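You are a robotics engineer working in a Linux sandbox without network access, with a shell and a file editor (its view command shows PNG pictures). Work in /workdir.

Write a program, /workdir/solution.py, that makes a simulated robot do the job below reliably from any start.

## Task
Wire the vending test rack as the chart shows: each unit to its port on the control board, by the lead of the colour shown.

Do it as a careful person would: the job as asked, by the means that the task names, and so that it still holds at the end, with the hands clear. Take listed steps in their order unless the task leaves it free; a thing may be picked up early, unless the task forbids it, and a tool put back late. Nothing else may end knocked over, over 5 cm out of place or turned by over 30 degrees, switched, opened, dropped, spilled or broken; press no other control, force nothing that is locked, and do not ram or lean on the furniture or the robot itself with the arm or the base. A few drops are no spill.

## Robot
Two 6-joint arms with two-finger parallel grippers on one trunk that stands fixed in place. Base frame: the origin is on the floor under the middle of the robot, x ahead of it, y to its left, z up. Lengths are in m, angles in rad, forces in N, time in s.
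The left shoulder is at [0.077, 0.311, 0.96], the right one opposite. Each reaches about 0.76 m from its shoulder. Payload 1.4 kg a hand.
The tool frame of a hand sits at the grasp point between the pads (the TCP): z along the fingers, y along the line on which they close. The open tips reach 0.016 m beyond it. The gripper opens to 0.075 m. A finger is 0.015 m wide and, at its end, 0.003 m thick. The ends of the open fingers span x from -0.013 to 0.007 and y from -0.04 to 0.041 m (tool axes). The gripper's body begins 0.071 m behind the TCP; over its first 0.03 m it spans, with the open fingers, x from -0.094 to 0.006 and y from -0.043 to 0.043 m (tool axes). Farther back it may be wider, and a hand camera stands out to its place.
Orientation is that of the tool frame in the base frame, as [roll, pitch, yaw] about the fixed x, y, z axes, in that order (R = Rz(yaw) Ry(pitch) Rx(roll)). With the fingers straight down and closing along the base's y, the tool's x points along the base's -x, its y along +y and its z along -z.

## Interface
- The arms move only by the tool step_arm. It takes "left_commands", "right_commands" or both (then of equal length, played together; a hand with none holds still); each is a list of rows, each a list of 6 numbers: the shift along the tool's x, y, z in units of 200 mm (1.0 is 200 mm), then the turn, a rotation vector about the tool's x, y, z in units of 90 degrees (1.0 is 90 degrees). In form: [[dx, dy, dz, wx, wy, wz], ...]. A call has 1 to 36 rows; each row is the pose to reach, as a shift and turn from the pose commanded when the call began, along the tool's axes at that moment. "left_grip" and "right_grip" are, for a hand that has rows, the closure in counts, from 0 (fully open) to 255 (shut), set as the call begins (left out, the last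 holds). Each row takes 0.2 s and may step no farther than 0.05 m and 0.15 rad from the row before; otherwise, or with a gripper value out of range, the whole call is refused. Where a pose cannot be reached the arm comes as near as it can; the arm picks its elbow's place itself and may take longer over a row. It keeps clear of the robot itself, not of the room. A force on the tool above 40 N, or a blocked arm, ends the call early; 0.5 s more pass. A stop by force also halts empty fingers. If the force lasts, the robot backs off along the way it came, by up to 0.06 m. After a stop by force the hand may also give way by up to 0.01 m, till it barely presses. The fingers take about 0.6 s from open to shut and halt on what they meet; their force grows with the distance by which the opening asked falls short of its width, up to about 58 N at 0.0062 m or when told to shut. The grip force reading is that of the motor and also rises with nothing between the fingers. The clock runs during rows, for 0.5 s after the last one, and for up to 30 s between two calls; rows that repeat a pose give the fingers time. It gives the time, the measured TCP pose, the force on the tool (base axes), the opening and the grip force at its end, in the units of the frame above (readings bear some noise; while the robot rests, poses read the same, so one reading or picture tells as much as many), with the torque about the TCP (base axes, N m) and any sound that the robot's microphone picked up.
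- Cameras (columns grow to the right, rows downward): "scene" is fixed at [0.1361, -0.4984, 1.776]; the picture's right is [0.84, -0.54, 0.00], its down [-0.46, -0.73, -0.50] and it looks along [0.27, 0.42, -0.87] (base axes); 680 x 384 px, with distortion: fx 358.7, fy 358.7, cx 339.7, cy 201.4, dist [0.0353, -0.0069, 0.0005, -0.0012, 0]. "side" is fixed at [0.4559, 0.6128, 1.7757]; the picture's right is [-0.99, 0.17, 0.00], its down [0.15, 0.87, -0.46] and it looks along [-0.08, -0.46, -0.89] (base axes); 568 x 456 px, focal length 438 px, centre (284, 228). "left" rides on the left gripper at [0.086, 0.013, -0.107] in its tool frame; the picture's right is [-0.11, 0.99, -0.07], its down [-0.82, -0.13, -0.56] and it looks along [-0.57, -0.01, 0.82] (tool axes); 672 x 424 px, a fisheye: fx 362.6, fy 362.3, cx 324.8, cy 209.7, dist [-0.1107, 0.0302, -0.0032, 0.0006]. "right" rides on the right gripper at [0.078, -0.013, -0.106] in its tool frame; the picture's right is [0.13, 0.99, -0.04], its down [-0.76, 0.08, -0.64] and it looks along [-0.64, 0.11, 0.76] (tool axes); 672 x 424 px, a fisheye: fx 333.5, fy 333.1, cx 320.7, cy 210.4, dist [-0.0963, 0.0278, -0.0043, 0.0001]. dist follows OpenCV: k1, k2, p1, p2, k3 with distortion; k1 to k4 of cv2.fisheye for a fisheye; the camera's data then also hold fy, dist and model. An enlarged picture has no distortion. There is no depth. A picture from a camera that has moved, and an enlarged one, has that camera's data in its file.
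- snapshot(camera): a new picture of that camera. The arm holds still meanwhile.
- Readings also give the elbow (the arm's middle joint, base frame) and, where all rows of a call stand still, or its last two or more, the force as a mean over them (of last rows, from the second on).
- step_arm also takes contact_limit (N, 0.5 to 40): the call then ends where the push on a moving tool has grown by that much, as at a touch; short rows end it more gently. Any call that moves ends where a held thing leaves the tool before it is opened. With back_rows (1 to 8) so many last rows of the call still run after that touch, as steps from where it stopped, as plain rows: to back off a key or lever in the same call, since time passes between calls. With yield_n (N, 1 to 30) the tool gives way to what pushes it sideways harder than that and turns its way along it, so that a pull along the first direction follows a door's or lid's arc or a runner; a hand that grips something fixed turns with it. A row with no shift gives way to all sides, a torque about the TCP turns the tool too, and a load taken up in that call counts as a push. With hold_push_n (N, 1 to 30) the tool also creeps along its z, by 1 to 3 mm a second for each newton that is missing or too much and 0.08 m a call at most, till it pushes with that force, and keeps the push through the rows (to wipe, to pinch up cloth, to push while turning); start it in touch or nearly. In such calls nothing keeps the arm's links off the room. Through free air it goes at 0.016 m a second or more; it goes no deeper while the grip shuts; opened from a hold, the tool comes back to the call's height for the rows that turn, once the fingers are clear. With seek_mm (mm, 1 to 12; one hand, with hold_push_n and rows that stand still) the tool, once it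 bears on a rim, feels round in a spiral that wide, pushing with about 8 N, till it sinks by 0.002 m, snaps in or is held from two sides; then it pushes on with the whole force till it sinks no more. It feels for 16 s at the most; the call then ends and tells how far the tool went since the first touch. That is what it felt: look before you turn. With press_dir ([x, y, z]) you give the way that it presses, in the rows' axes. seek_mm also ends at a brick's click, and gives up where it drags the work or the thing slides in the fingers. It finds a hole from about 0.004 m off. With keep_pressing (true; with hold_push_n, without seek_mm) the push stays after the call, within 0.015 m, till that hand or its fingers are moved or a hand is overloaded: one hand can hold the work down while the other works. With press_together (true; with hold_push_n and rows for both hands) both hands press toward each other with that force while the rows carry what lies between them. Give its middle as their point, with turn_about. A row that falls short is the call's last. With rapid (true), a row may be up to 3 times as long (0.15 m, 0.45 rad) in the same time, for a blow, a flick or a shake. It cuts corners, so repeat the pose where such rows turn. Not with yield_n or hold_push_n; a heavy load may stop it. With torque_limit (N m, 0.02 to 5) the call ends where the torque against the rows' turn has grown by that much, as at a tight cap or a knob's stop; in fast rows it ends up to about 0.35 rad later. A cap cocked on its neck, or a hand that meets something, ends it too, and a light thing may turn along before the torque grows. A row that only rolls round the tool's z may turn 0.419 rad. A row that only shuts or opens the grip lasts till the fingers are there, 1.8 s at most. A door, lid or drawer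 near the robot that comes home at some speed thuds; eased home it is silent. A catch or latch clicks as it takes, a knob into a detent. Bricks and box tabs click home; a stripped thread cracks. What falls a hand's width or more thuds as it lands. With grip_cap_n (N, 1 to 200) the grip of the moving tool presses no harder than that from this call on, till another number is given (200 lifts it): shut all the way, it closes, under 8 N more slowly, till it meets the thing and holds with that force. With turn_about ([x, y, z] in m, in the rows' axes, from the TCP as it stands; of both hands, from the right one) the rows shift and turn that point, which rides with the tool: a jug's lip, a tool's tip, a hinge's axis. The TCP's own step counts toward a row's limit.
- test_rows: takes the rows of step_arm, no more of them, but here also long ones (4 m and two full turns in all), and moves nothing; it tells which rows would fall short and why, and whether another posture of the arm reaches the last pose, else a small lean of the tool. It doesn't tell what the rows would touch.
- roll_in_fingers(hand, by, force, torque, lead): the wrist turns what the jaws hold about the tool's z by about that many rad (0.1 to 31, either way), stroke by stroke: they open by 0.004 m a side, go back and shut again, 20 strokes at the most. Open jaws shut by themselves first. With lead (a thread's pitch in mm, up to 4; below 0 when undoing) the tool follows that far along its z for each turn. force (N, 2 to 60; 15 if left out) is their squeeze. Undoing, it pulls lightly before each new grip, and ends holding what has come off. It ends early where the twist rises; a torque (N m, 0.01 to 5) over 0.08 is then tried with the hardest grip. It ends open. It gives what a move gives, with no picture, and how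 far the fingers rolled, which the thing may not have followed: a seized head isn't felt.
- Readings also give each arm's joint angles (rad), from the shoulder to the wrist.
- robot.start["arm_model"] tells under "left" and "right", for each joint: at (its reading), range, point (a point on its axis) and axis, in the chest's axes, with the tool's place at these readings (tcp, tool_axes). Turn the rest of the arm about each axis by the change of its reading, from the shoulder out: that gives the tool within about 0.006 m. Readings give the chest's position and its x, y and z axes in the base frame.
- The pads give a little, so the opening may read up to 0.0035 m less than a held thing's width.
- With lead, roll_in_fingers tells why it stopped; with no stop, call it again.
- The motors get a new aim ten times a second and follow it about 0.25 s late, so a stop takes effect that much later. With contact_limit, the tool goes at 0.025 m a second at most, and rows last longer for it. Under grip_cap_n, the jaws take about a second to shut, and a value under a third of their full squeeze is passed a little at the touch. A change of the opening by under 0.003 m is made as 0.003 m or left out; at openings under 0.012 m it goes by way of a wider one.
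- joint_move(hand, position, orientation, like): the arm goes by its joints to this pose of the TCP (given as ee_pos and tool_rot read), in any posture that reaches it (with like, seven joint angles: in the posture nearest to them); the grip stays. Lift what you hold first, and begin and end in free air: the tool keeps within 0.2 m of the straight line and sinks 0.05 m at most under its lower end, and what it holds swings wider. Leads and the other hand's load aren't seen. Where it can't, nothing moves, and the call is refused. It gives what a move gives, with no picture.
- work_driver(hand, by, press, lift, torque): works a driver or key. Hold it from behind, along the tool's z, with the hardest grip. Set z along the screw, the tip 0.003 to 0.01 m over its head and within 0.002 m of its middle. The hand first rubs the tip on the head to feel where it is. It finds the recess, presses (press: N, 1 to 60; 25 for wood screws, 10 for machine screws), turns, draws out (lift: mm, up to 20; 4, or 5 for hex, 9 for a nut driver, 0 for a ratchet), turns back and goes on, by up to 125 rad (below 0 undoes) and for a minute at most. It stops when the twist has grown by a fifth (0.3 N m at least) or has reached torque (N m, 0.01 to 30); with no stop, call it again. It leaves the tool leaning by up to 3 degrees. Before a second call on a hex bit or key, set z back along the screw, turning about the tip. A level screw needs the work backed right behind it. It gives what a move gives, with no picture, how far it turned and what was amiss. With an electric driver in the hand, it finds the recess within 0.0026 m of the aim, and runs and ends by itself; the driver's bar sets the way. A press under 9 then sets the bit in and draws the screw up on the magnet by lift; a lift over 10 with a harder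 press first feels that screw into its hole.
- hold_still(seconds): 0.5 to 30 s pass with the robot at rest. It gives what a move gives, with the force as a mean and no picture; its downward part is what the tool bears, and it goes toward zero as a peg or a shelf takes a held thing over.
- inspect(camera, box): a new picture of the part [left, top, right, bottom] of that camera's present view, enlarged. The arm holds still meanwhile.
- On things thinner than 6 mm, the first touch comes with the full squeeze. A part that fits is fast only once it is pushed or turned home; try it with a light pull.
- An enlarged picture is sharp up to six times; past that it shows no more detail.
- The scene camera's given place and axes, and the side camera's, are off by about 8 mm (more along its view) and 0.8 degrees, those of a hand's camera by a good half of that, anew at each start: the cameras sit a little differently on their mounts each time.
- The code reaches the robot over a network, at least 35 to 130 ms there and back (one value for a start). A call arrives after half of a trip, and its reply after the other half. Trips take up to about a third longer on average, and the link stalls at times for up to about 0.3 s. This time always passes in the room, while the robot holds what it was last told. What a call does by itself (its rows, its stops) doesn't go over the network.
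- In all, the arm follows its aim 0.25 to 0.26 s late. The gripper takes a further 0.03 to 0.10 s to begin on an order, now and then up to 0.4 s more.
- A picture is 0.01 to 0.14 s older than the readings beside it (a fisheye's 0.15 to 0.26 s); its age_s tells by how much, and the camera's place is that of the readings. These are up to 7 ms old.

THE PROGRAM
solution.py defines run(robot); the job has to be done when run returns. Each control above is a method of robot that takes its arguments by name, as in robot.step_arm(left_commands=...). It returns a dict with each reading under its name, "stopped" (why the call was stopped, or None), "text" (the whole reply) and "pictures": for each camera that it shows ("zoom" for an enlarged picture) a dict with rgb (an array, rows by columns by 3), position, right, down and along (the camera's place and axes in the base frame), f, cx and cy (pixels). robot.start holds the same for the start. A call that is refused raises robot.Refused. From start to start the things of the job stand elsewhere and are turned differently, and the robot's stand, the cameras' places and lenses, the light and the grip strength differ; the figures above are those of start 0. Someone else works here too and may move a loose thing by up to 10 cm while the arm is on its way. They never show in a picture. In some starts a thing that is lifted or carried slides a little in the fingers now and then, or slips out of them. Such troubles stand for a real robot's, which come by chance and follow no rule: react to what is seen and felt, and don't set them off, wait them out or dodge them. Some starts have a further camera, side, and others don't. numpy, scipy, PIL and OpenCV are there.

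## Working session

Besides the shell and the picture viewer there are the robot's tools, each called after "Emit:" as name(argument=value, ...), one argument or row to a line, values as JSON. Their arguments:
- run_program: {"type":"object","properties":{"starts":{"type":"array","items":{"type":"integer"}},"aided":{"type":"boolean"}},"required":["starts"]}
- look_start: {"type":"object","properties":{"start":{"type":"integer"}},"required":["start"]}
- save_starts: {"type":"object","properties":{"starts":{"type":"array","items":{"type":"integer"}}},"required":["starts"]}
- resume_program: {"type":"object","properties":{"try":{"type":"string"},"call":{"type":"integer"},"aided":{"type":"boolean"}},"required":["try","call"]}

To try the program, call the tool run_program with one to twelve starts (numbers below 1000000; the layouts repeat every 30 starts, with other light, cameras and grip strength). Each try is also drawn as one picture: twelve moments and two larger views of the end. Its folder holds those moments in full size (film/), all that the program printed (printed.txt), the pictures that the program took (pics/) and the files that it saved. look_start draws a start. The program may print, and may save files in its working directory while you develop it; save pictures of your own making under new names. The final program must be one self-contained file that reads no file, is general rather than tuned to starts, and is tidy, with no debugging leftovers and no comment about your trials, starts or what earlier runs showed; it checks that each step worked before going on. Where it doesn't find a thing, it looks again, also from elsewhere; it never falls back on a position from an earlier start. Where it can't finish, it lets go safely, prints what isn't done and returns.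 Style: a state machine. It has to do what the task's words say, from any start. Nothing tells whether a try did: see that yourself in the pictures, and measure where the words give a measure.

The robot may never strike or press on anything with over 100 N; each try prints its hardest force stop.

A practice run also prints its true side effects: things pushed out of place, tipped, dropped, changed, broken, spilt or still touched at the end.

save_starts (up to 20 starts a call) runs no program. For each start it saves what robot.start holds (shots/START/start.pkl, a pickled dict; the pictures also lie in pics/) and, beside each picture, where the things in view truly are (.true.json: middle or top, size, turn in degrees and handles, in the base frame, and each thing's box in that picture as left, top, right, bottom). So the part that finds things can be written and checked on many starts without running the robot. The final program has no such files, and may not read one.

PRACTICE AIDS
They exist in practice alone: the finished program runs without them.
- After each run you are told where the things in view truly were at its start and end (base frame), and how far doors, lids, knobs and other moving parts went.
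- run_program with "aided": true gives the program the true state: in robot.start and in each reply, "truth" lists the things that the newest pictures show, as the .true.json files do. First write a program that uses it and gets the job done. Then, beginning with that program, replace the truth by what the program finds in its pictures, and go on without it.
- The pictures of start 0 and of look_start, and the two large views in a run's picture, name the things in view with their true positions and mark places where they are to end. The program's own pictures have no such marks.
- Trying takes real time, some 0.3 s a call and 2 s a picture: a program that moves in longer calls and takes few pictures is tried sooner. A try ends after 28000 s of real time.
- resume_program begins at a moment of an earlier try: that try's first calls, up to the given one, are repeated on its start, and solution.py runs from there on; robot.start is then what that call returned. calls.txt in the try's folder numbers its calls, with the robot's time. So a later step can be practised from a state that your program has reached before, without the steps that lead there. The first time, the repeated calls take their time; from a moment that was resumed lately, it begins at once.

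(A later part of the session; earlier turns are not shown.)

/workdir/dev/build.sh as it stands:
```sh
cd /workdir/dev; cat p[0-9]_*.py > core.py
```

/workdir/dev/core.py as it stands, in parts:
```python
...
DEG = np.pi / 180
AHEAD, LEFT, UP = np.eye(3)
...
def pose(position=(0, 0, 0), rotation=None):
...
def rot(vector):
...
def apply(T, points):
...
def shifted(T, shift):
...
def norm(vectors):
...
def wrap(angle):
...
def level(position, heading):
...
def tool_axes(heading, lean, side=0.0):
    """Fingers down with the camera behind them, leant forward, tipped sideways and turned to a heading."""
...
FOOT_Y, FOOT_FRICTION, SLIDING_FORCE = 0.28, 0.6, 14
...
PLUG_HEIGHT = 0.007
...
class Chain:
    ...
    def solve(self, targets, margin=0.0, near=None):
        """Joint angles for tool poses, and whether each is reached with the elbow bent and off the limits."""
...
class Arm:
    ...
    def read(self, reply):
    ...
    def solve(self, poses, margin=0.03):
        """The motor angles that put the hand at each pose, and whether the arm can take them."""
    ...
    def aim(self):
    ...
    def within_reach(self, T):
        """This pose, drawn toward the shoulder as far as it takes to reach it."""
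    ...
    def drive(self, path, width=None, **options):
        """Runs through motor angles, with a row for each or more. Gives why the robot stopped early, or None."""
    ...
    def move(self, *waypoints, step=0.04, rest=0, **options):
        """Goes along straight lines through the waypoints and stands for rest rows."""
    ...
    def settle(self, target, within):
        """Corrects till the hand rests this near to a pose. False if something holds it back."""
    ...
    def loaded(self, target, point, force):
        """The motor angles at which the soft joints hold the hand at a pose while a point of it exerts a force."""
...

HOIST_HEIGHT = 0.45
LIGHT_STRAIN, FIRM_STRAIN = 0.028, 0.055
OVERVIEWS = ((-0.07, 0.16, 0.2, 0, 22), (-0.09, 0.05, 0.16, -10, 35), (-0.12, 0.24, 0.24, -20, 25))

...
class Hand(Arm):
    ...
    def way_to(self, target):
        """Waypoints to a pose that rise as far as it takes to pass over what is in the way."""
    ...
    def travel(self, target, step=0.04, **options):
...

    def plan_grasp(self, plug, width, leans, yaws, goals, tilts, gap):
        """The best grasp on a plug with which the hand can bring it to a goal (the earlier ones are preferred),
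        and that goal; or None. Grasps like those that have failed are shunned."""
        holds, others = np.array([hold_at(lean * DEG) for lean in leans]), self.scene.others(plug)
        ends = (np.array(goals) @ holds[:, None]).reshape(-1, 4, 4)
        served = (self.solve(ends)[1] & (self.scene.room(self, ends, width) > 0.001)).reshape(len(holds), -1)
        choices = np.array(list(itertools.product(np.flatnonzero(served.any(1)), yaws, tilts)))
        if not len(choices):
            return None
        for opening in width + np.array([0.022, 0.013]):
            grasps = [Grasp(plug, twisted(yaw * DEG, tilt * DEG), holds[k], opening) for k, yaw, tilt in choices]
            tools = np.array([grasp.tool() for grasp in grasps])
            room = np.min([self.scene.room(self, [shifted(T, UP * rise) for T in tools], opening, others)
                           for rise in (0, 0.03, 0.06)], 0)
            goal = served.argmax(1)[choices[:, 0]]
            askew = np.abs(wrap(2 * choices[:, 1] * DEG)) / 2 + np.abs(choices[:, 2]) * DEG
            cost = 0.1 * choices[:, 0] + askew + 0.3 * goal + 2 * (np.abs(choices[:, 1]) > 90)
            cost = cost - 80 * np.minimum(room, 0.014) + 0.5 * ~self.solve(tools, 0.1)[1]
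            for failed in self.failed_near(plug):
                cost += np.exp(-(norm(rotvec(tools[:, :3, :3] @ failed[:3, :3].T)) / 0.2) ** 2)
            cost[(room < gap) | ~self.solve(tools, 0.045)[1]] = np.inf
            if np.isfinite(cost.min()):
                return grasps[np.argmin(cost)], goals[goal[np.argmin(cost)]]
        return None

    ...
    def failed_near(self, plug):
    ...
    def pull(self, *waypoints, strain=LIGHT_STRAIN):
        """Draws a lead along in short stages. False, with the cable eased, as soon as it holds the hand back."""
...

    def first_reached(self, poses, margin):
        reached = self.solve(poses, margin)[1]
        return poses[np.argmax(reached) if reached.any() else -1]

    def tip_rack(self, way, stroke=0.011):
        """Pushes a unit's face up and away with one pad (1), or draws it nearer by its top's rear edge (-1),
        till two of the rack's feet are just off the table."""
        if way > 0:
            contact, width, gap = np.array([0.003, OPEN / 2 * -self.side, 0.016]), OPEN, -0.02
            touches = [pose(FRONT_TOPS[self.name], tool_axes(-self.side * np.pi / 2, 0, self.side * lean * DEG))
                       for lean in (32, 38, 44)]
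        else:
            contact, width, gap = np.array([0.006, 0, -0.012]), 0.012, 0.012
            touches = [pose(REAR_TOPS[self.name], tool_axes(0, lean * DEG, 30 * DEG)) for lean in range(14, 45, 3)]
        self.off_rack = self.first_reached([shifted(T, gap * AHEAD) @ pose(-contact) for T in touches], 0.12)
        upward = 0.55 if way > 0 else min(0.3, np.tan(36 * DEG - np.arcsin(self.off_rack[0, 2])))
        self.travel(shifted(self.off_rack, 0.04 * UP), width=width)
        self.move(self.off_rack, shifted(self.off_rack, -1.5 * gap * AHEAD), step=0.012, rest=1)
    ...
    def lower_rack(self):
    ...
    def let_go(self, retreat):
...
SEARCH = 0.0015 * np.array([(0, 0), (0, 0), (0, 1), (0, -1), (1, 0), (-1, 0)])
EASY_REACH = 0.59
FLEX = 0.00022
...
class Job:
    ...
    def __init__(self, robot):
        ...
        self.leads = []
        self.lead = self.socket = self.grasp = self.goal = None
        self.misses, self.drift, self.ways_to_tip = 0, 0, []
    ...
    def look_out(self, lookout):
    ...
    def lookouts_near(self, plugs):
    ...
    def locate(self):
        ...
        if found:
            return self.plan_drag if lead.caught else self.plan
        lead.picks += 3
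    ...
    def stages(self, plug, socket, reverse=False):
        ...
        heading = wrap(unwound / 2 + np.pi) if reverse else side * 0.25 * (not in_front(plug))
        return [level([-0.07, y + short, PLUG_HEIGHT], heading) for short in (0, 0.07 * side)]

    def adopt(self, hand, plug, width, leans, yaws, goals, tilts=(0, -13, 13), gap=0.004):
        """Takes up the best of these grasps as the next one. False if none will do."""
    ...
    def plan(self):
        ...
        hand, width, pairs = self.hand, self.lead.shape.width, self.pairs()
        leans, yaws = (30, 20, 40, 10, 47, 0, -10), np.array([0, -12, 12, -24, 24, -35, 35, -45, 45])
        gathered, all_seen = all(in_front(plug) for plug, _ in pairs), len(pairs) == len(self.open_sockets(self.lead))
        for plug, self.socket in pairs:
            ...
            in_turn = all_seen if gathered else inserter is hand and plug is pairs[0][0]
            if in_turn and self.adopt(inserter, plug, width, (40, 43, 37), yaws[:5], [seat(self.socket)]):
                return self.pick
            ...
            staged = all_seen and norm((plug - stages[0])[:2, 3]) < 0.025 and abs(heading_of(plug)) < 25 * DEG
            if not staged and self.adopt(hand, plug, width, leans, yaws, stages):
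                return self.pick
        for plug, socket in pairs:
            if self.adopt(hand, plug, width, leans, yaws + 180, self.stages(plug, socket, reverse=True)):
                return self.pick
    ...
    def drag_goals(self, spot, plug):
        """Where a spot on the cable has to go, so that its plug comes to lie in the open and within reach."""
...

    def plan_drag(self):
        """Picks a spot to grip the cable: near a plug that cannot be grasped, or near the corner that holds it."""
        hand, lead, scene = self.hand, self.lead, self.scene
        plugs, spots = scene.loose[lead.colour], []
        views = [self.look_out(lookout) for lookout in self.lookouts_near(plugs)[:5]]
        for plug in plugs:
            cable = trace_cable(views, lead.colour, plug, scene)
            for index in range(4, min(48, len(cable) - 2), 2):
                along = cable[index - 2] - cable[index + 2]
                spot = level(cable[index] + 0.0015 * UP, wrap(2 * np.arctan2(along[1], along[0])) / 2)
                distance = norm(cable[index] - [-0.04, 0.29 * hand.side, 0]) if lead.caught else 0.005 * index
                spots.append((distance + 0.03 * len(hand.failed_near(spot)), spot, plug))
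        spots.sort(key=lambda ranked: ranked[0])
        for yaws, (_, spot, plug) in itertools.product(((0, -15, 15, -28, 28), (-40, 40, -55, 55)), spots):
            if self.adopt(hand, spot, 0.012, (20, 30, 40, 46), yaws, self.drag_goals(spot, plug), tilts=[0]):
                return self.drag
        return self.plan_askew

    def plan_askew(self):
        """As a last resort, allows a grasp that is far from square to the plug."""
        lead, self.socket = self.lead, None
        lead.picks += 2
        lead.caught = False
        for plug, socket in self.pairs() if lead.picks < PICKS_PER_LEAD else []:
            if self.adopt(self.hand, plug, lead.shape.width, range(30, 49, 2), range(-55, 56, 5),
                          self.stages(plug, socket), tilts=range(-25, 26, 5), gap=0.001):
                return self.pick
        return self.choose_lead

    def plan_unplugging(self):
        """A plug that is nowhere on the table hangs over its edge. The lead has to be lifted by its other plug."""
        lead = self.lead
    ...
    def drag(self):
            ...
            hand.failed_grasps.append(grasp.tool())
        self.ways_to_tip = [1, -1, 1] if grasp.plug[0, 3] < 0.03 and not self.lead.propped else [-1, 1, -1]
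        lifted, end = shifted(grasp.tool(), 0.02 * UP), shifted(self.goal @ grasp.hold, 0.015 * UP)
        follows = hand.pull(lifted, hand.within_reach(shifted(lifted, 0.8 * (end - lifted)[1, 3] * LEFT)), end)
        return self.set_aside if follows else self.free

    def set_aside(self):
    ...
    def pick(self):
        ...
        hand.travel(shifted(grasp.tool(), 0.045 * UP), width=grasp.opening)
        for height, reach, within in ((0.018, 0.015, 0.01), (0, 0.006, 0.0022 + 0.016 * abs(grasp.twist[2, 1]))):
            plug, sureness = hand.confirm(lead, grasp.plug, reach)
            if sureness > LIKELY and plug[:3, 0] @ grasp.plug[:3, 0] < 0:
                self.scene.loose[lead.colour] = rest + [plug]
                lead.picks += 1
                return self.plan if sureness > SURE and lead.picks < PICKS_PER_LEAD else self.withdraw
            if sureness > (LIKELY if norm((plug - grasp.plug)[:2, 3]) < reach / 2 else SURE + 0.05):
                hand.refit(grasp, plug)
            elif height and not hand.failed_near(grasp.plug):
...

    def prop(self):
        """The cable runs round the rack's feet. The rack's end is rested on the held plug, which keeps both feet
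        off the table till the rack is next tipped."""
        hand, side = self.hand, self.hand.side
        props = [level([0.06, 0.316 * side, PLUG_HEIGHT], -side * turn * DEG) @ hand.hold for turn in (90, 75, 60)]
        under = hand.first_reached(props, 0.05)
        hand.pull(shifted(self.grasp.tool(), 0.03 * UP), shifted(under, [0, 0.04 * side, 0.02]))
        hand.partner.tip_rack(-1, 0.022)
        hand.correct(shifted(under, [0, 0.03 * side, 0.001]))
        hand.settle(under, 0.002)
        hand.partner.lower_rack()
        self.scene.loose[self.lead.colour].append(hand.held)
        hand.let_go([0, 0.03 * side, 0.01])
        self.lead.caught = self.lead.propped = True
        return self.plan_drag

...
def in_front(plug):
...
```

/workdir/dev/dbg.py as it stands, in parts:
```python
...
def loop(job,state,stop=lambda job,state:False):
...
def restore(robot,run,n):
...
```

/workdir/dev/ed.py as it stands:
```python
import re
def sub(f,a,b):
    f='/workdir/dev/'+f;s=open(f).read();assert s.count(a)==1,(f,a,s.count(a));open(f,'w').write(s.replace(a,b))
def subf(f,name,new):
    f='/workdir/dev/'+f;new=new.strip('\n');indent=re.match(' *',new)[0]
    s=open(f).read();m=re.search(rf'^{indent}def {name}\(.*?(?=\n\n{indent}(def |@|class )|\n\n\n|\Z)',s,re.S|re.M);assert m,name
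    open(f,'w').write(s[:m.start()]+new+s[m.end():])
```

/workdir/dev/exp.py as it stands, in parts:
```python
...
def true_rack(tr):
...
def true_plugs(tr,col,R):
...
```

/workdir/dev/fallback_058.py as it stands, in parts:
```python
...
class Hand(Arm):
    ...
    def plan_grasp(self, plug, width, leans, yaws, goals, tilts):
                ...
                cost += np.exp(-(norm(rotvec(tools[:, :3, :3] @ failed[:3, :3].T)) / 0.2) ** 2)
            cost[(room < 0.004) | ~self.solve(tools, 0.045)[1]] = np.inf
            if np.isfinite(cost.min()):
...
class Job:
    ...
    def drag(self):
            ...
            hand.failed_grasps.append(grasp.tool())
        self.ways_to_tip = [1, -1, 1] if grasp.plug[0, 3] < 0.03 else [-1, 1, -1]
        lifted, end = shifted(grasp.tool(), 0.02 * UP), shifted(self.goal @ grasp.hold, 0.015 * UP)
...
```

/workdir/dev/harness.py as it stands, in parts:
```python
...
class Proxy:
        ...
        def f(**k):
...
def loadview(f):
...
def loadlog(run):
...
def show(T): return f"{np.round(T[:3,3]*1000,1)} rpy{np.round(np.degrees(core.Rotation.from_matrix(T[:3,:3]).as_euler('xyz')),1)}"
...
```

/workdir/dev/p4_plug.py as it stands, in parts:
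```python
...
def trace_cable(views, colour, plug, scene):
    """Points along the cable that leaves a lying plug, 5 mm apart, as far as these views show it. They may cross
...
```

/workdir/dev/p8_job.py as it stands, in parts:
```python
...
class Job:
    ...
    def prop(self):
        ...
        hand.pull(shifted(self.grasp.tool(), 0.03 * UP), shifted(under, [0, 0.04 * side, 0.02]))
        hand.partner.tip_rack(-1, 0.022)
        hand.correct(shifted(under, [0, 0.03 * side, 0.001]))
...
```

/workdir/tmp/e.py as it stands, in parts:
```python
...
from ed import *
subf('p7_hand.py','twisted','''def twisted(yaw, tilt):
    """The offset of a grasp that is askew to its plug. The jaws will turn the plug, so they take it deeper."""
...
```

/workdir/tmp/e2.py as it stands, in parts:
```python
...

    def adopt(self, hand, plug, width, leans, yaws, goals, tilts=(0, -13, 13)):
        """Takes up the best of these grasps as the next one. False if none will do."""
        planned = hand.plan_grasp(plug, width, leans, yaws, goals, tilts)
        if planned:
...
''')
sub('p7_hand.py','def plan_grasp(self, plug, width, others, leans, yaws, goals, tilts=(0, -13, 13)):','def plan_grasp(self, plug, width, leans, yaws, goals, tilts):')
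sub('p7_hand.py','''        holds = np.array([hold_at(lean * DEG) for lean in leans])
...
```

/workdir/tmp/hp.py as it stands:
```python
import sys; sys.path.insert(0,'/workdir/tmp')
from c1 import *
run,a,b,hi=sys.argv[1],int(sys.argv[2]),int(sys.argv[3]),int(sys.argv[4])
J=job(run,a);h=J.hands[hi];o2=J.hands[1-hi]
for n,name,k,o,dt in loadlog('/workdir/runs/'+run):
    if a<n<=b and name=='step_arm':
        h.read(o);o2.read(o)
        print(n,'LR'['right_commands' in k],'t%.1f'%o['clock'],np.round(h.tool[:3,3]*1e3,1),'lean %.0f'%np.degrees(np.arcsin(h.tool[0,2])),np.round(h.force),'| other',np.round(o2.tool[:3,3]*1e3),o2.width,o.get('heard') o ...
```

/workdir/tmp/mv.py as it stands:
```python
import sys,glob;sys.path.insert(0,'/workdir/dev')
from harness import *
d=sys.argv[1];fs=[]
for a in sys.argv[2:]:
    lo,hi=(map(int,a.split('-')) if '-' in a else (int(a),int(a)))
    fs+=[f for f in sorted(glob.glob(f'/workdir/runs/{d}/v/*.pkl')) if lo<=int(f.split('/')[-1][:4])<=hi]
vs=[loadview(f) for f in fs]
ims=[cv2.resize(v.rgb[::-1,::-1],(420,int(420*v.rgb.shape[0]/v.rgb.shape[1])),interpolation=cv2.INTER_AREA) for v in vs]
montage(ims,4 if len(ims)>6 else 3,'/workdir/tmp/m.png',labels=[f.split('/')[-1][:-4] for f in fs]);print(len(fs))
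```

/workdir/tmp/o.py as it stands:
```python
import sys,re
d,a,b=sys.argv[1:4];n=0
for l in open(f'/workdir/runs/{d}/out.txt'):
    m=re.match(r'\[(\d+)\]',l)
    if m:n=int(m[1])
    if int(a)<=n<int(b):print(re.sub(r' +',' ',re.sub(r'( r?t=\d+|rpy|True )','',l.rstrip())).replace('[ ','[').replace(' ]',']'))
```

```bash
cd /workdir && python3 tmp/hp.py 061_start306 78 106 0 | cut -c1-120 | tail -22; python3 tmp/o.py 061_start96 46 92 | grep -E "settle|PLAN |twist" | cut -c1-170
```

```text
84 L t103.3 [ 96.6 250.1 124.6] lean 32 [ 8. -0.  1.] | other [  54. -360.   34.] 0.0126 
85 L t104.1 [ 96.  250.6 125.8] lean 32 [12. -1.  0.] | other [  54. -360.   34.] 0.0126 
86 L t104.9 [ 95.8 250.1 126.3] lean 32 [19. -3. -0.] | other [  54. -360.   34.] 0.0126 
87 L t105.7 [ 94.6 250.2 126.1] lean 32 [4. 1. 0.] | other [  54. -360.   34.] 0.0126 
88 L t106.4 [ 94.5 250.2 126.4] lean 33 [14. -1.  1.] | other [  54. -360.   34.] 0.0126 
89 L t107.2 [ 93.1 250.6 127. ] lean 32 [8. 1. 0.] | other [  54. -360.   34.] 0.0126 
90 L t108.0 [ 93.2 250.7 127.5] lean 33 [17. -0.  2.] | other [  54. -360.   34.] 0.0126 
91 L t108.8 [ 92.3 250.5 128.1] lean 32 [18. -0.  0.] | other [  54. -360.   34.] 0.0126 
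92 L t109.6 [ 92.  250.6 128.5] lean 32 [22. -1. -1.] | other [  54. -360.   34.] 0.0126 
93 L t110.3 [ 91.8 251.  128.3] lean 33 [21. -1.  1.] | other [  54. -360.   34.] 0.0126 
94 L t111.1 [ 88.9 250.9 129.1] lean 32 [12.  0.  2.] | other [  54. -360.   34.] 0.0126 
95 L t111.9 [ 88.5 250.8 129.6] lean 32 [18. -0.  1.] | other [  54. -360.   34.] 0.0126 
96 L t112.7 [ 88.1 251.4 129.9] lean 33 [20. -1.  1.] | other [  54. -360.   34.] 0.0126 
97 L t113.7 [ 86.4 251.5 131.2] lean 32 [7. 2. 2.] | other [  54. -360.   34.] 0.0126 
98 L t114.5 [ 85.7 251.5 132.1] lean 32 [18. -0.  1.] | other [  54. -360.   34.] 0.0126 
99 L t115.3 [ 85.3 251.7 132.6] lean 33 [22. -0. -0.] | other [  54. -360.   34.] 0.0126 
100 L t116.0 [ 84.6 251.5 133.4] lean 32 [23. -1. -0.] | other [  54. -360.   34.] 0.0126 
101 L t116.8 [ 78.4 251.5 136.9] lean 32 [18. -0.  3.] | other [  54. -360.   34.] 0.0126 
102 L t117.6 [ 77.6 251.4 137.9] lean 32 [21. -1.  1.] | other [  54. -360.   34.] 0.0126 
103 L t118.6 [ 71.  251.6 141.8] lean 32 [20. -1.  4.] | other [  54. -360.   34.] 0.0126 
104 R t119.8 [ 70.9 251.8 141.3] lean 31 [15. -1.  3.] | other [  61. -356.   27.] 0.0126 
105 R t121.1 [ 70.8 251.9 141.4] lean 31 [16. -0.  3.] | other [  66. -341.   22.] 0.0126 
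[50] PLAN white None ([153. -284.2 8.] [0. 2. -18.], [130.1 -351.7 7.] [0. 0. -18.])
 plan_grasp (twist -2.4] [13. 0. 35.] hold [-8. 0. 12.6] [180. 30. 180.] open 0.036 plug [149.7 -285.3 4.3] [-0.5 0.1 -16.7], [-70. -245. 7.] [0. 0. -14.3])
 settle [0.5 2.6 -1.8]
 settle [-1. 0.7 1.6]
[65] PLAN white None ([152.9 -280.2 7.] [-0. 1. -8.], [130.1 -351.7 7.] [0. 0. -18.])
 plan_grasp (twist -2.4] [13. 0. 35.] hold [-8. 0. 12.6] [180. 30. 180.] open 0.036 plug [151.7 -282.4 5.1] [1.4 -0.7 -8.3], [-70. -245. 7.] [0. 0. -14.3])
 settle [0. 0.8 -4.2]
 settle [-0.3 1.6 0.9]
[80] PLAN white None ([152. -284.3 7.] [0. 1. -15.], [130.1 -351.7 7.] [0. 0. -18.])
 plan_grasp (twist -2.4] [-13. 0. 45.] hold [-5.5 0. 13.7] [180. 20. 180.] open 0.036 plug [150.6 -283.6 3.8] [-0.5 -1.5 -14.7], [-70. -245. 7.] [0. 0. -14.3])
 settle [-2.1 -1.3 -6.6]
 settle [-0.4 -1.1 -0.6]
 settle False [3.2 -30.8 7.8]
```

```bash
cd /workdir && sed -i 's/tip_rack(-1, 0.022)/tip_rack(-1, 0.035)/' dev/p8_job.py && sh dev/build.sh && cat > solution.py <<'E'
import sys,time
sys.path.insert(0,'/workdir/dev')
import dbg,core,exp9
def run(robot):
    job,state=dbg.restore(robot,'061_start306',61)
    dbg.loop(job,job.prop,lambda job,state:state.__name__=='drag')
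E
```

```text
(no output)
```

Emit:
resume_program(
  try="061_start306",
  call=61,
  aided=true,
)

```text
start 306: the program ran to its end; ended at 149 s after 66 calls; force stops 0; side effects: none; picture: runs/062_start306/film.png
truly, at the start (base frame, m): yellow lead middle [0.66, 0.441, 0.739]; yellow plug middle [0.768, 0.442, 0.744], turned -109.0 degrees; yellow plug middle [0.745, 0.375, 0.744], turned -109.0 degrees; blue lead middle [0.393, 0.116, 0.74]; blue plug middle [0.471, 0.156, 0.744], turned -86.0 degrees; blue plug middle [0.476, 0.087, 0.744], turned -86.0 degrees; green lead middle [0.388, -0.105, 0.74]; green plug middle [0.472, -0.077, 0.744], turned -94.0 degrees; green plug middle [0.467, -0.147, 0.744], turned -94.0 degrees; white lead middle [0.563, -0.254, 0.739]; white plug middle [0.677, -0.256, 0.744], turned -109.0 degrees; white plug middle [0.653, -0.323, 0.744], turned -109.0 degrees; red lead middle [0.577, -0.366, 0.739]; red plug middle [0.693, -0.399, 0.744], turned -123.0 degrees; red plug middle [0.656, -0.458, 0.744], turned -123.0 degrees
truly, at the end (base frame, m): yellow lead middle [0.66, 0.441, 0.739]; yellow plug middle [0.768, 0.442, 0.744], turned -109.0 degrees; yellow plug middle [0.745, 0.375, 0.744], turned -109.0 degrees; blue lead middle [0.393, 0.116, 0.74]; blue plug middle [0.471, 0.156, 0.744], turned -86.0 degrees; blue plug middle [0.476, 0.087, 0.744], turned -86.0 degrees; green lead middle [0.388, -0.105, 0.74]; green plug middle [0.472, -0.077, 0.744], turned -94.0 degrees; green plug middle [0.467, -0.147, 0.744], turned -94.0 degrees; white lead middle [0.557, -0.259, 0.743]; white plug middle [0.676, -0.256, 0.744], turned -109.0 degrees; white plug middle [0.605,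 -0.313, 0.749], turned -24.0 degrees; red lead middle [0.576, -0.366, 0.739]; red plug middle [0.691, -0.398, 0.744], turned -121.0 degrees; red plug middle [0.656, -0.458, 0.744], turned -123.0 degrees; vending test rack middle [0.58, 0.03, 0.8], turned -91.0 degrees
```

```bash
cd /workdir && grep -v "tip_rack\|plan_grasp None" runs/062_start306/out.txt | sed 's/  */ /g' | cut -c1-190; python3 tmp/mv.py 062_start306 100-140
```

```text
[61] t=0 rt=0 PROP white None 
 pull True [ 56. -361. 39.]
 settle False [ -0.7 -22.2 -0.5]
 RACK up ([0.564, 0.031, 0.808], -91.0, 13)
 sight_rack True W [524.5 33.9 736.1] rpy[-0. 0.1 -0.5]
[117] t=138 rt=98 PLAN_DRAG white None 
 plan_grasp (twist -1.7] rpy[ 0. 0. -28.] hold [-5.5 0. 13.7] rpy[180. 20. 180.] open 0.034 plug [ 76.3 -379.8 3.5] rpy[ 0. 0. -1.2], [ 20. -400. 12.] rpy[ 0. 0. -24.1]) 
END [] 0
7
```

View /workdir/tmp/m.png

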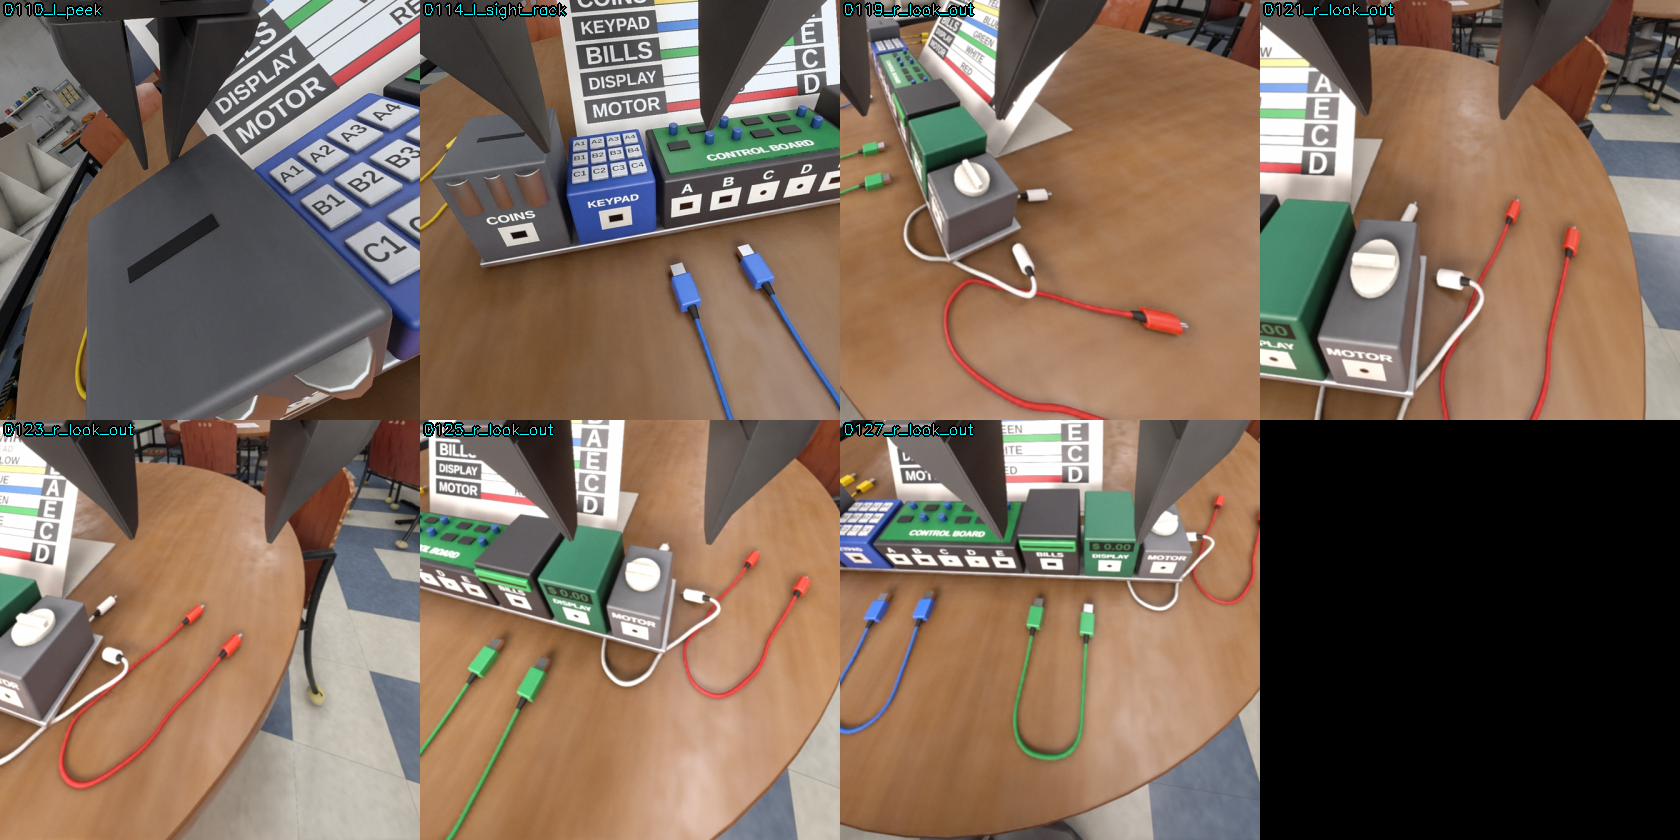

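```bash
cd /workdir; python3 tmp/hp.py 062_start306 105 112 1 | cut -c1-90; python3 - <<'E'
import sys; sys.path.insert(0,'/workdir/tmp')
from c1 import *
from exp import true_rack,true_plugs
L=loadlog('/workdir/runs/062_start306')
R=[t for l in loadlog('/workdir/runs/061_start306')[:50] for t in l[3].get('truth') or [] if 'rack' in t['name']][-1]
for n,name,k,o,dt in L:
    if name=='snapshot': print(n,[show(p) for p in true_plugs(o['truth'],'white',true_rack([R]))])
J=job('062_start306',61);print(show(J.hand.hold))
E
```

```text
106 L t121.0 [  56.2 -360.    39.7] lean 0 [-0.  1.  0.] | other [ 60. 253. 146.] 0.0124 
107 R t122.2 [  65.4 -356.4   19.7] lean 1 [ 4.  0. -0.] | other [ 60. 252. 147.] 0.0124 
108 R t123.6 [  59.3 -346.2   19.1] lean 0 [ 5. -6. -0.] | other [ 60. 252. 147.] 0.0124 
111 L t128.0 [  63.7 -341.    19.3] lean 1 [-5. -2.  1.] | other [110. 250. 121.] 0.0124 
112 L t129.2 [  63.7 -340.9   19.4] lean 1 [-2. -3.  1.] | other [112. 249. 182.] 0.0124 
109 ['[ 152.  -284.3    7. ] rpy[  0.   0. -17.]', '[  63.  -343.8    9. ] rpy[ 0. -2. 88.]']
[-8.   0.  12.6] rpy[180.  30. 180.]
```

```bash
cd /workdir && grep -n "def trace_cable" -A42 dev/p4_plug.py | cut -d- -f2-; cat > tmp/g5.py <<'E'
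from c1 import *
run,n=sys.argv[1],int(sys.argv[2])
J=job(run,n);vs=[loadview(f) for f in sorted(glob.glob(f'/workdir/runs/{run}/v/*.pkl')) if n<int(f.split('/')[-1][:4])<=n+10]
for p in J.scene.loose['white']:
    c=trace_cable(vs,'white',p,J.scene);print(show(p),len(c),' '.join('%d,%d'%tuple(q[:2]*1e3) for q in c[::4]))
E
cd tmp; python3 g5.py 048_start306 363; python3 g5.py 062_start306 117; python3 g5.py 061_start96 134
```

```text
218:def trace_cable(views, colour, plug, scene):
    """Points along the cable that leaves a lying plug, 5 mm apart, as far as these views show it. They may cross
    the table's rim, but not follow it."""
    paths = apply(plug, [[[-0.027, 0, 0]]]) * [1, 1, 0] + CABLE_RADIUS * UP
    headings, scores = np.array([heading_of(plug) + np.pi]), np.zeros(1)
    turns = np.arange(-30, 31, 6) * DEG
    best, best_score = paths[0], 0.0
    for _ in range(50):
        tried = (headings[:, None] + turns).ravel()
        ahead = np.stack([np.cos(tried), np.sin(tried), 0 * tried], 1)
        places = np.repeat(paths[:, -1], len(turns), 0) + 0.005 * ahead
        shown = np.max([np.clip(ridge(view, colour, places, np.cross(UP, ahead)), 0, 4) * ~scene.hidden(view, places)
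                        for view in views], 0)
        inside, before = scene.inside_edge(places), scene.inside_edge(places - 0.005 * ahead)
        shown *= (inside > -0.04) & ((np.abs(inside) > 0.012) | (np.abs(inside - before) > 0.002))
        totals = (scores[:, None] - 1.5 * turns ** 2).ravel() + np.tanh(1.2 * shown) + 0.05 * shown - 0.35
        order = np.argsort(-totals)
        order = order[np.sort(np.unique(np.c_[places / 0.001, tried / 0.1][order].round(), True, axis=0)[1])[:40]]
        paths = np.concatenate([paths[order // len(turns)], places[order, None]], 1)
        headings, scores = tried[order], totals[order]
        if scores[0] > best_score:
            best, best_score = paths[0], scores[0]
        elif scores[0] < best_score - 2.5:
            break
    return best


[ 150.6 -285.8    6.6] rpy[ -1.   -2.5 -18. ] 3 124,-277
[ 124.4 -355.7   12. ] rpy[  2.1  16.5 -10.9] 44 98,-350 81,-340 63,-333 43,-328 24,-323 6,-315 -10,-304 -26,-293 -36,-276 -31,-257 -17,-244
[ 151.8 -283.2    6.4] rpy[ -0.4  -2.2 -17.6] 2 126,-275
[  63.  -330.5    6.5] rpy[-0.6  2.5 89. ] 20 62,-357 67,-376 85,-376 89,-357 86,-337
[ 126.5 -353.8   10. ] rpy[ -6.6   4.7 -16.9] 43 100,-345 81,-340 62,-335 43,-329 24,-323 6,-314 -12,-307 -28,-295 -34,-276 -29,-257 -14,-244
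[  73.4 -341.9   14.8] rpy[-2.3  2.6 87.4] 1 72,-368
```

```bash
cd /workdir && python3 - <<'E'
import sys; sys.path.insert(0,'dev')
from ed import *
# revert gap + tilt tolerance
sub('p8_job.py',''', tilts=(0, -13, 13), gap=0.004):''',''', tilts=(0, -13, 13)):''')
sub('p8_job.py','''goals, tilts, gap)''','''goals, tilts)''')
sub('p7_hand.py','''goals, tilts, gap):''','''goals, tilts):''')
sub('p7_hand.py','''cost[(room < gap) |''','''cost[(room < 0.004) |''')
sub('p8_job.py','''0.0022 + 0.016 * abs(grasp.twist[2, 1]))''','''0.0022)''')
subf('p8_job.py','plan_drag','''
    def plan_drag(self):
        """Picks a spot to grip the cable: near a plug that cannot be grasped, or near the corner that holds it."""
        hand, lead, scene = self.hand, self.lead, self.scene
        plugs, spots = scene.loose[lead.colour], []
        views = [self.look_out(lookout) for lookout in self.lookouts_near(plugs)[:5]]
        for plug in plugs:
            cable = trace_cable(views, lead.colour, plug, scene)
            for index in range(4, min(48, len(cable) - 2), 2):
                along = cable[index - 2] - cable[index + 2]
                spot = level(cable[index] + 0.0015 * UP, wrap(2 * np.arctan2(along[1], along[0])) / 2)
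                distance = norm(cable[index] - [-0.04, 0.29 * hand.side, 0]) if lead.caught else 0.005 * index
                spots.append((distance + 0.03 * len(hand.failed_near(spot)), spot, plug))
        spots.sort(key=lambda ranked: ranked[0])
        rounds_foot = lead.caught and any(in_front(spot) and abs(spot[1, 3]) < FOOT_Y for _, spot, _ in spots)
        for yaws, (_, spot, plug) in itertools.product(((0, -15, 15, -28, 28), (-40, 40, -55, 55)), spots):
            if self.adopt(hand, spot, 0.012, (20, 30, 40, 46), yaws, self.drag_goals(spot, plug), tilts=[0]):
                return self.plan_prop if rounds_foot else self.drag
        return self.sweep

    def outer_plug(self):
        return max(self.scene.loose[self.lead.colour], key=lambda plug: self.hand.side * plug[1, 3])

    def plan_prop(self):
        """The cable runs round a front foot. Before it can be dragged out, that end of the rack needs a prop."""
        side, self.deferred = self.hand.side, (self.grasp, self.goal)
        props = [level([0.06, 0.318 * side, PLUG_HEIGHT], -side * turn * DEG) for turn in (90, 75, 60)]
        if self.adopt(self.hand, self.outer_plug(), self.lead.shape.width, (43, 40, 46), YAWS, props):
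            return self.pick
        return self.drag
''')
s=open('dev/p8_job.py').read()
s=s.replace('def plan_askew(self)','def sweep(self)');open('dev/p8_job.py','w').write(s)
subf('p8_job.py','sweep','''
    def sweep(self):
        """Nothing can be gripped as it lies: swings the outer plug outward on its cable with the shut fingertips."""
        hand, lead = self.hand, self.lead
        lead.picks += 1
        if not lead.caught:
            pivot = self.outer_plug() @ pose(-0.08 * AHEAD)
            turns = hand.side * np.linspace(-20, 55, 9) * DEG
            hand.stroke_table(apply(pivot, [rot(UP * turn) @ (0.07 * AHEAD) for turn in turns]) * [1, 1, 0])
        lead.caught = False
        return self.choose_lead
''')
subf('p8_job.py','prop','''
    def prop(self):
        """Rests the rack's end on the held plug, which keeps both feet there off the table."""
        hand, under = self.hand, self.goal @ self.hand.hold
        outward = 0.03 * hand.side * LEFT
        if not hand.pull(*hand.way_to(shifted(under, outward + 0.015 * UP))):
            return self.put_back
        hand.partner.tip_rack(-1, LONG_STROKE)
        hand.settle(shifted(under, outward), 0.002)
        self.lead.propped = hand.settle(under, 0.002)
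        hand.partner.lower_rack()
        hand.let_go(outward + 0.01 * UP)
        self.grasp, self.goal = self.deferred
        return self.drag if self.lead.propped else self.choose_lead
''')
sub('p8_job.py','''        leans, yaws = (30, 20, 40, 10, 47, 0, -10), np.array([0, -12, 12, -24, 24, -35, 35, -45, 45])
''','''        leans = (30, 20, 40, 10, 47, 0, -10)
''')
sub('p8_job.py','''(40, 43, 37), yaws[:5]''','''(40, 43, 37), YAWS[:5]''')
sub('p8_job.py','''width, leans, yaws, stages)''','''width, leans, YAWS, stages)''')
sub('p8_job.py','''leans, yaws + 180,''','''leans, YAWS + 180,''')
sub('p8_job.py','''EASY_REACH =''','''YAWS = np.array([0, -12, 12, -24, 24, -35, 35, -45, 45])
EASY_REACH =''')
sub('p8_job.py','''self.grasp = self.goal = None''','''self.grasp = self.goal = self.deferred = None''')
sub('p8_job.py','''        return [level([-0.07, y + short, PLUG_HEIGHT], heading) for short in (0, 0.07 * side)]''',
'''        return [level([-0.07, y + short, PLUG_HEIGHT], np.clip(heading, -most * DEG, most * DEG))
                for most in (180, 95) for short in (0, 0.07 * side)]''')
sub('p8_job.py','''        self.scene.loose[lead.colour] = rest
        is_outer = any(hand.side * (grasp.plug - other)[1, 3] > 0 for other in rest)
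''','''        self.scene.loose[lead.colour] = rest
        if lead.caught:
            return self.prop
        is_outer = any(hand.side * (grasp.plug - other)[1, 3] > 0 for other in rest)
''')
sub('p8_job.py','''        return self.set_aside if follows else self.free
''','''        if self.lead.propped:
            return self.unprop
        return self.set_aside if follows else self.free

    def unprop(self):
        """Draws the cable past the front foot and then, with the rack tipped off its prop, the whole lead out."""
        hand = self.hand
        near, far = (hand.within_reach(pose([0.09, y * hand.side, 0.03], hand.aim[:3, :3])) for y in (0.43, 0.55))
        hand.pull(near)
        hand.partner.tip_rack(-1, LONG_STROKE)
        hand.pull(far)
        hand.partner.lower_rack()
        self.lead.propped = False
        return self.set_aside
''')
sub('p8_job.py','''[1, -1, 1] if grasp.plug[0, 3] < 0.03 and not self.lead.propped else''','''[1, -1, 1] if grasp.plug[0, 3] < 0.03 else''')
sub('p7_hand.py','''stroke=0.011):''','''stroke=SHORT_STROKE):''')
sub('p7_hand.py','''OVERVIEWS =''','''SHORT_STROKE, LONG_STROKE = 0.011, 0.035
OVERVIEWS =''')
sub('p7_hand.py','''    def first_reached(self''','''    def stroke_table(self, places):
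        """Runs the shut fingertips over the table through these places, if there is room for that."""
        turns = itertools.product(np.arange(-75, 76, 5) * DEG, np.arange(20, 47, 3) * DEG)
        paths = np.array([[pose(place, tool_axes(*turn)) @ pose(-LOWEST_TIP) for place in places] for turn in turns])
        poses = paths.reshape(-1, 4, 4)
        room = (self.scene.room(self, poses, 0) * self.solve(poses, 0.045)[1]).reshape(len(paths), -1).min(1)
        if room.max() > 0.004:
            path = paths[np.argmax(room)]
            self.travel(shifted(path[0], 0.03 * UP), width=0)
            if self.settle(shifted(path[0], 0.004 * UP), 0.004):
                self.drive([self.loaded(T, place, -2 * UP) for T, place in zip(path, places)])
            self.move(shifted(self.aim, 0.05 * UP), step=0.02)

    def first_reached(self''')
sub('p7_hand.py','''HOIST_HEIGHT = 0.45
''','''HOIST_HEIGHT = 0.45
LOWEST_TIP = np.array([0.006, 0, 0.016])
''')
E
sh dev/build.sh; awk 'length>120' dev/core.py
cat > solution.py <<'E'
import sys,time
sys.path.insert(0,'/workdir/dev')
import dbg,core,exp9
import numpy as np
def run(robot):
    y=[t for t in robot.start['truth'] if t['name']=='blue plug'][0]
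    g=[t for t in robot.start['truth'] if t['name']=='green plug'][0]
    exp9.run(robot,slice(3,4) if g['yaw']<-90 else slice(2,3))
E
```

```text
(no output)
```

Emit:
run_program(
  starts=[306,96,359,329],
  aided=true,
)

```text
start 306: the program ran to its end; ended at 438 s after 365 calls; force stops 0; side effects: none; picture: runs/063_start306/film.png
truly, at the start (base frame, m): yellow lead middle [0.66, 0.441, 0.739]; yellow plug middle [0.768, 0.442, 0.744], turned -109.0 degrees; yellow plug middle [0.745, 0.375, 0.744], turned -109.0 degrees; blue lead middle [0.393, 0.116, 0.74]; blue plug middle [0.471, 0.156, 0.744], turned -86.0 degrees; blue plug middle [0.476, 0.087, 0.744], turned -86.0 degrees; green lead middle [0.388, -0.105, 0.74]; green plug middle [0.472, -0.077, 0.744], turned -94.0 degrees; green plug middle [0.467, -0.147, 0.744], turned -94.0 degrees; white lead middle [0.563, -0.254, 0.739]; white plug middle [0.677, -0.256, 0.744], turned -109.0 degrees; white plug middle [0.653, -0.323, 0.744], turned -109.0 degrees; red lead middle [0.577, -0.366, 0.739]; red plug middle [0.693, -0.399, 0.744], turned -123.0 degrees; red plug middle [0.656, -0.458, 0.744], turned -123.0 degrees
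truly, at the end (base frame, m): yellow lead middle [0.66, 0.441, 0.739]; yellow plug middle [0.768, 0.442, 0.744], turned -109.0 degrees; yellow plug middle [0.745, 0.375, 0.744], turned -109.0 degrees; blue lead middle [0.393, 0.116, 0.74]; blue plug middle [0.471, 0.156, 0.744], turned -86.0 degrees; blue plug middle [0.476, 0.087, 0.744], turned -86.0 degrees; green lead middle [0.388, -0.105, 0.74]; green plug middle [0.472, -0.077, 0.744], turned -94.0 degrees; green plug middle [0.467, -0.147, 0.744], turned -94.0 degrees; white lead middle [0.545, -0.264, 0.749]; white plug middle [0.655, -0.254, 0.745], turned -105.0 degrees; white plug middle [0.638, -0.293, 0.745], turned -88.0 degrees; red lead middle [0.577, -0.366, 0.739]; red plug middle [0.693, -0.399, 0.744], turned -123.0 degrees; red plug middle [0.656, -0.458, 0.744], turned -123.0 degrees

start 96: the program ran to its end; ended at 397 s after 350 calls; force stops 0; side effects: none; picture: runs/063_start96/film.png
truly, at the start (base frame, m): yellow lead middle [0.612, 0.493, 0.75]; yellow plug middle [0.72, 0.494, 0.754], turned -109.0 degrees; yellow plug middle [0.697, 0.427, 0.754], turned -109.0 degrees; blue lead middle [0.345, 0.168, 0.75]; blue plug middle [0.423, 0.208, 0.754], turned -86.0 degrees; blue plug middle [0.428, 0.139, 0.754], turned -86.0 degrees; green lead middle [0.34, -0.053, 0.75]; green plug middle [0.424, -0.025, 0.754], turned -94.0 degrees; green plug middle [0.419, -0.095, 0.754], turned -94.0 degrees; white lead middle [0.515, -0.202, 0.75]; white plug middle [0.629, -0.204, 0.755], turned -109.0 degrees; white plug middle [0.605, -0.271, 0.754], turned -109.0 degrees; red lead middle [0.529, -0.314, 0.75]; red plug middle [0.645, -0.347, 0.754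], turned -123.0 degrees; red plug middle [0.608, -0.406, 0.754], turned -123.0 degrees
truly, at the end (base frame, m): yellow lead middle [0.612, 0.493, 0.75]; yellow plug middle [0.72, 0.494, 0.754], turned -109.0 degrees; yellow plug middle [0.697, 0.427, 0.754], turned -109.0 degrees; blue lead middle [0.345, 0.168, 0.75]; blue plug middle [0.423, 0.208, 0.754], turned -86.0 degrees; blue plug middle [0.428, 0.139, 0.754], turned -86.0 degrees; green lead middle [0.34, -0.053, 0.75]; green plug middle [0.424, -0.025, 0.754], turned -94.0 degrees; green plug middle [0.419, -0.095, 0.754], turned -94.0 degrees; white lead middle [0.583, -0.265, 0.767]; white plug middle [0.492, -0.313, 0.758], turned 178.0 degrees; white plug middle [0.66, -0.337, 0.758], turned -161.0 degrees; red lead middle [0.505, -0.353, 0.75]; red plug middle [0.615, -0.354, 0.754], turned -113.0 degrees; red plug middle [0.615, -0.422, 0.754], turned -110.0 degrees; vending test rack middle [0.539, 0.082, 0.81], turned -93.0 degrees

start 359: the program ran to its end; ended at 137 s after 101 calls; force stops 0; side effects: none; picture: runs/063_start359/film.png
truly, at the start (base frame, m): yellow lead middle [0.655, 0.146, 0.739]; yellow plug middle [0.72, 0.233, 0.743], turned -55.0 degrees; yellow plug middle [0.759, 0.175, 0.743], turned -55.0 degrees; blue lead middle [0.406, 0.049, 0.739]; blue plug middle [0.486, 0.087, 0.743], turned -88.0 degrees; blue plug middle [0.488, 0.017, 0.743], turned -88.0 degrees; green lead middle [0.387, -0.231, 0.739]; green plug middle [0.463, -0.185, 0.743], turned -82.0 degrees; green plug middle [0.473, -0.255, 0.743], turned -82.0 degrees; white lead middle [0.639, -0.412, 0.739]; white plug middle [0.74, -0.345, 0.743], turned -98.0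 degrees; white plug middle [0.73, -0.415, 0.743], turned -99.0 degrees; red lead middle [0.661, -0.611, 0.738]; red plug middle [0.744, -0.524, 0.743], turned -60.0 degrees; red plug middle [0.778, -0.585, 0.743], turned -60.0 degrees; vending test rack middle [0.583, -0.08, 0.799], turned -89.0 degrees
truly, at the end (base frame, m): yellow lead middle [0.655, 0.146, 0.739]; yellow plug middle [0.72, 0.233, 0.743], turned -55.0 degrees; yellow plug middle [0.759, 0.175, 0.743], turned -55.0 degrees; blue lead middle [0.406, 0.049, 0.739]; blue plug middle [0.486, 0.087, 0.743], turned -88.0 degrees; blue plug middle [0.488, 0.017, 0.743], turned -88.0 degrees; green lead middle [0.387, -0.231, 0.739]; green plug middle [0.463, -0.185, 0.743], turned -82.0 degrees; green plug middle [0.473, -0.255, 0.743], turned -82.0 degrees; white lead middle [0.639, -0.412, 0.739]; white plug middle [0.74, -0.345, 0.743], turned -98.0 degrees; white plug middle [0.73, -0.415, 0.743], turned -99.0 degrees; red lead middle [0.661, -0.611, 0.738]; red plug middle [0.744, -0.524, 0.743], turned -60.0 degrees; red plug middle [0.778, -0.585, 0.743], turned -60.0 degrees; vending test rack middle [0.583, -0.08, 0.799], turned -89.0 degrees

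start 329: the program ran to its end; ended at 149 s after 113 calls; force stops 0; side effects: none; picture: runs/063_start329/film.png
truly, at the start (base frame, m): yellow lead middle [0.606, 0.246, 0.748]; yellow plug middle [0.67, 0.333, 0.752], turned -55.0 degrees; yellow plug middle [0.71, 0.275, 0.752], turned -55.0 degrees; blue lead middle [0.357, 0.149, 0.748]; blue plug middle [0.436, 0.187, 0.752], turned -88.0 degrees; blue plug middle [0.439, 0.117, 0.752], turned -88.0 degrees; green lead middle [0.338, -0.13, 0.748]; green plug middle [0.414, -0.085, 0.752], turned -82.0 degrees; green plug middle [0.423, -0.154, 0.752], turned -82.0 degrees; white lead middle [0.589, -0.312, 0.748]; white plug middle [0.69, -0.245, 0.752], turned -98.0 degrees; white plug middle [0.68, -0.315, 0.752], turned -99.0 degrees; red lead middle [0.611, -0.511, 0.748]; red plug middle [0.695, -0.424, 0.752], turned -60.0 degrees; red plug middle [0.729, -0.484, 0.752], turned -60.0 degrees
truly, at the end (base frame, m): yellow lead middle [0.528, 0.384, 0.756]; yellow plug middle [0.61, 0.445, 0.756], turned -93.0 degrees; yellow plug middle [0.617, 0.417, 0.752], turned -48.0 degrees; blue lead middle [0.357, 0.149, 0.748]; blue plug middle [0.436, 0.187, 0.752], turned -88.0 degrees; blue plug middle [0.439, 0.117, 0.752], turned -88.0 degrees; green lead middle [0.338, -0.13, 0.748]; green plug middle [0.414, -0.085, 0.752], turned -82.0 degrees; green plug middle [0.423, -0.154, 0.752], turned -82.0 degrees; white lead middle [0.589, -0.312, 0.748]; white plug middle [0.69, -0.245, 0.752], turned -98.0 degrees; white plug middle [0.68, -0.315, 0.752], turned -99.0 degrees; red lead middle [0.611, -0.511, 0.748]; red plug middle [0.695, -0.424, 0.752], turned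 -60.0 degrees; red plug middle [0.729, -0.484, 0.752], turned -60.0 degrees; vending test rack middle [0.534, 0.02, 0.808], turned -89.0 degrees
```

```bash
cd /workdir && python3 tmp/sum.py 063 | grep -v END | sed 's/-\+/-/g'; grep FREED runs/063_*/out.txt
```

```text
063_start96 [326] t=372 rt=452 HOIST white C 
    white@46: l-PW l-PHFFFFT l-<plan_prop>P<prop>D<unprop>s lPH
063_start306 [365] t=438 rt=668 CHOOSE_LEAD white None 
    white@46: l-PHFFT l<plan_prop>-DFFFFT lDFFFFT l-<sweep>
063_start329 [61] t=85 rt=27 FREE yellow None 
    yellow@45: l-PHF
063_start359 [101] t=136 rt=79 CHOOSE_LEAD yellow None 
    yellow@45: l-<sweep> l-<sweep> l-<sweep> l-<sweep>
runs/063_start329/out.txt:FREED yellow
runs/063_start96/out.txt:FREED white
```

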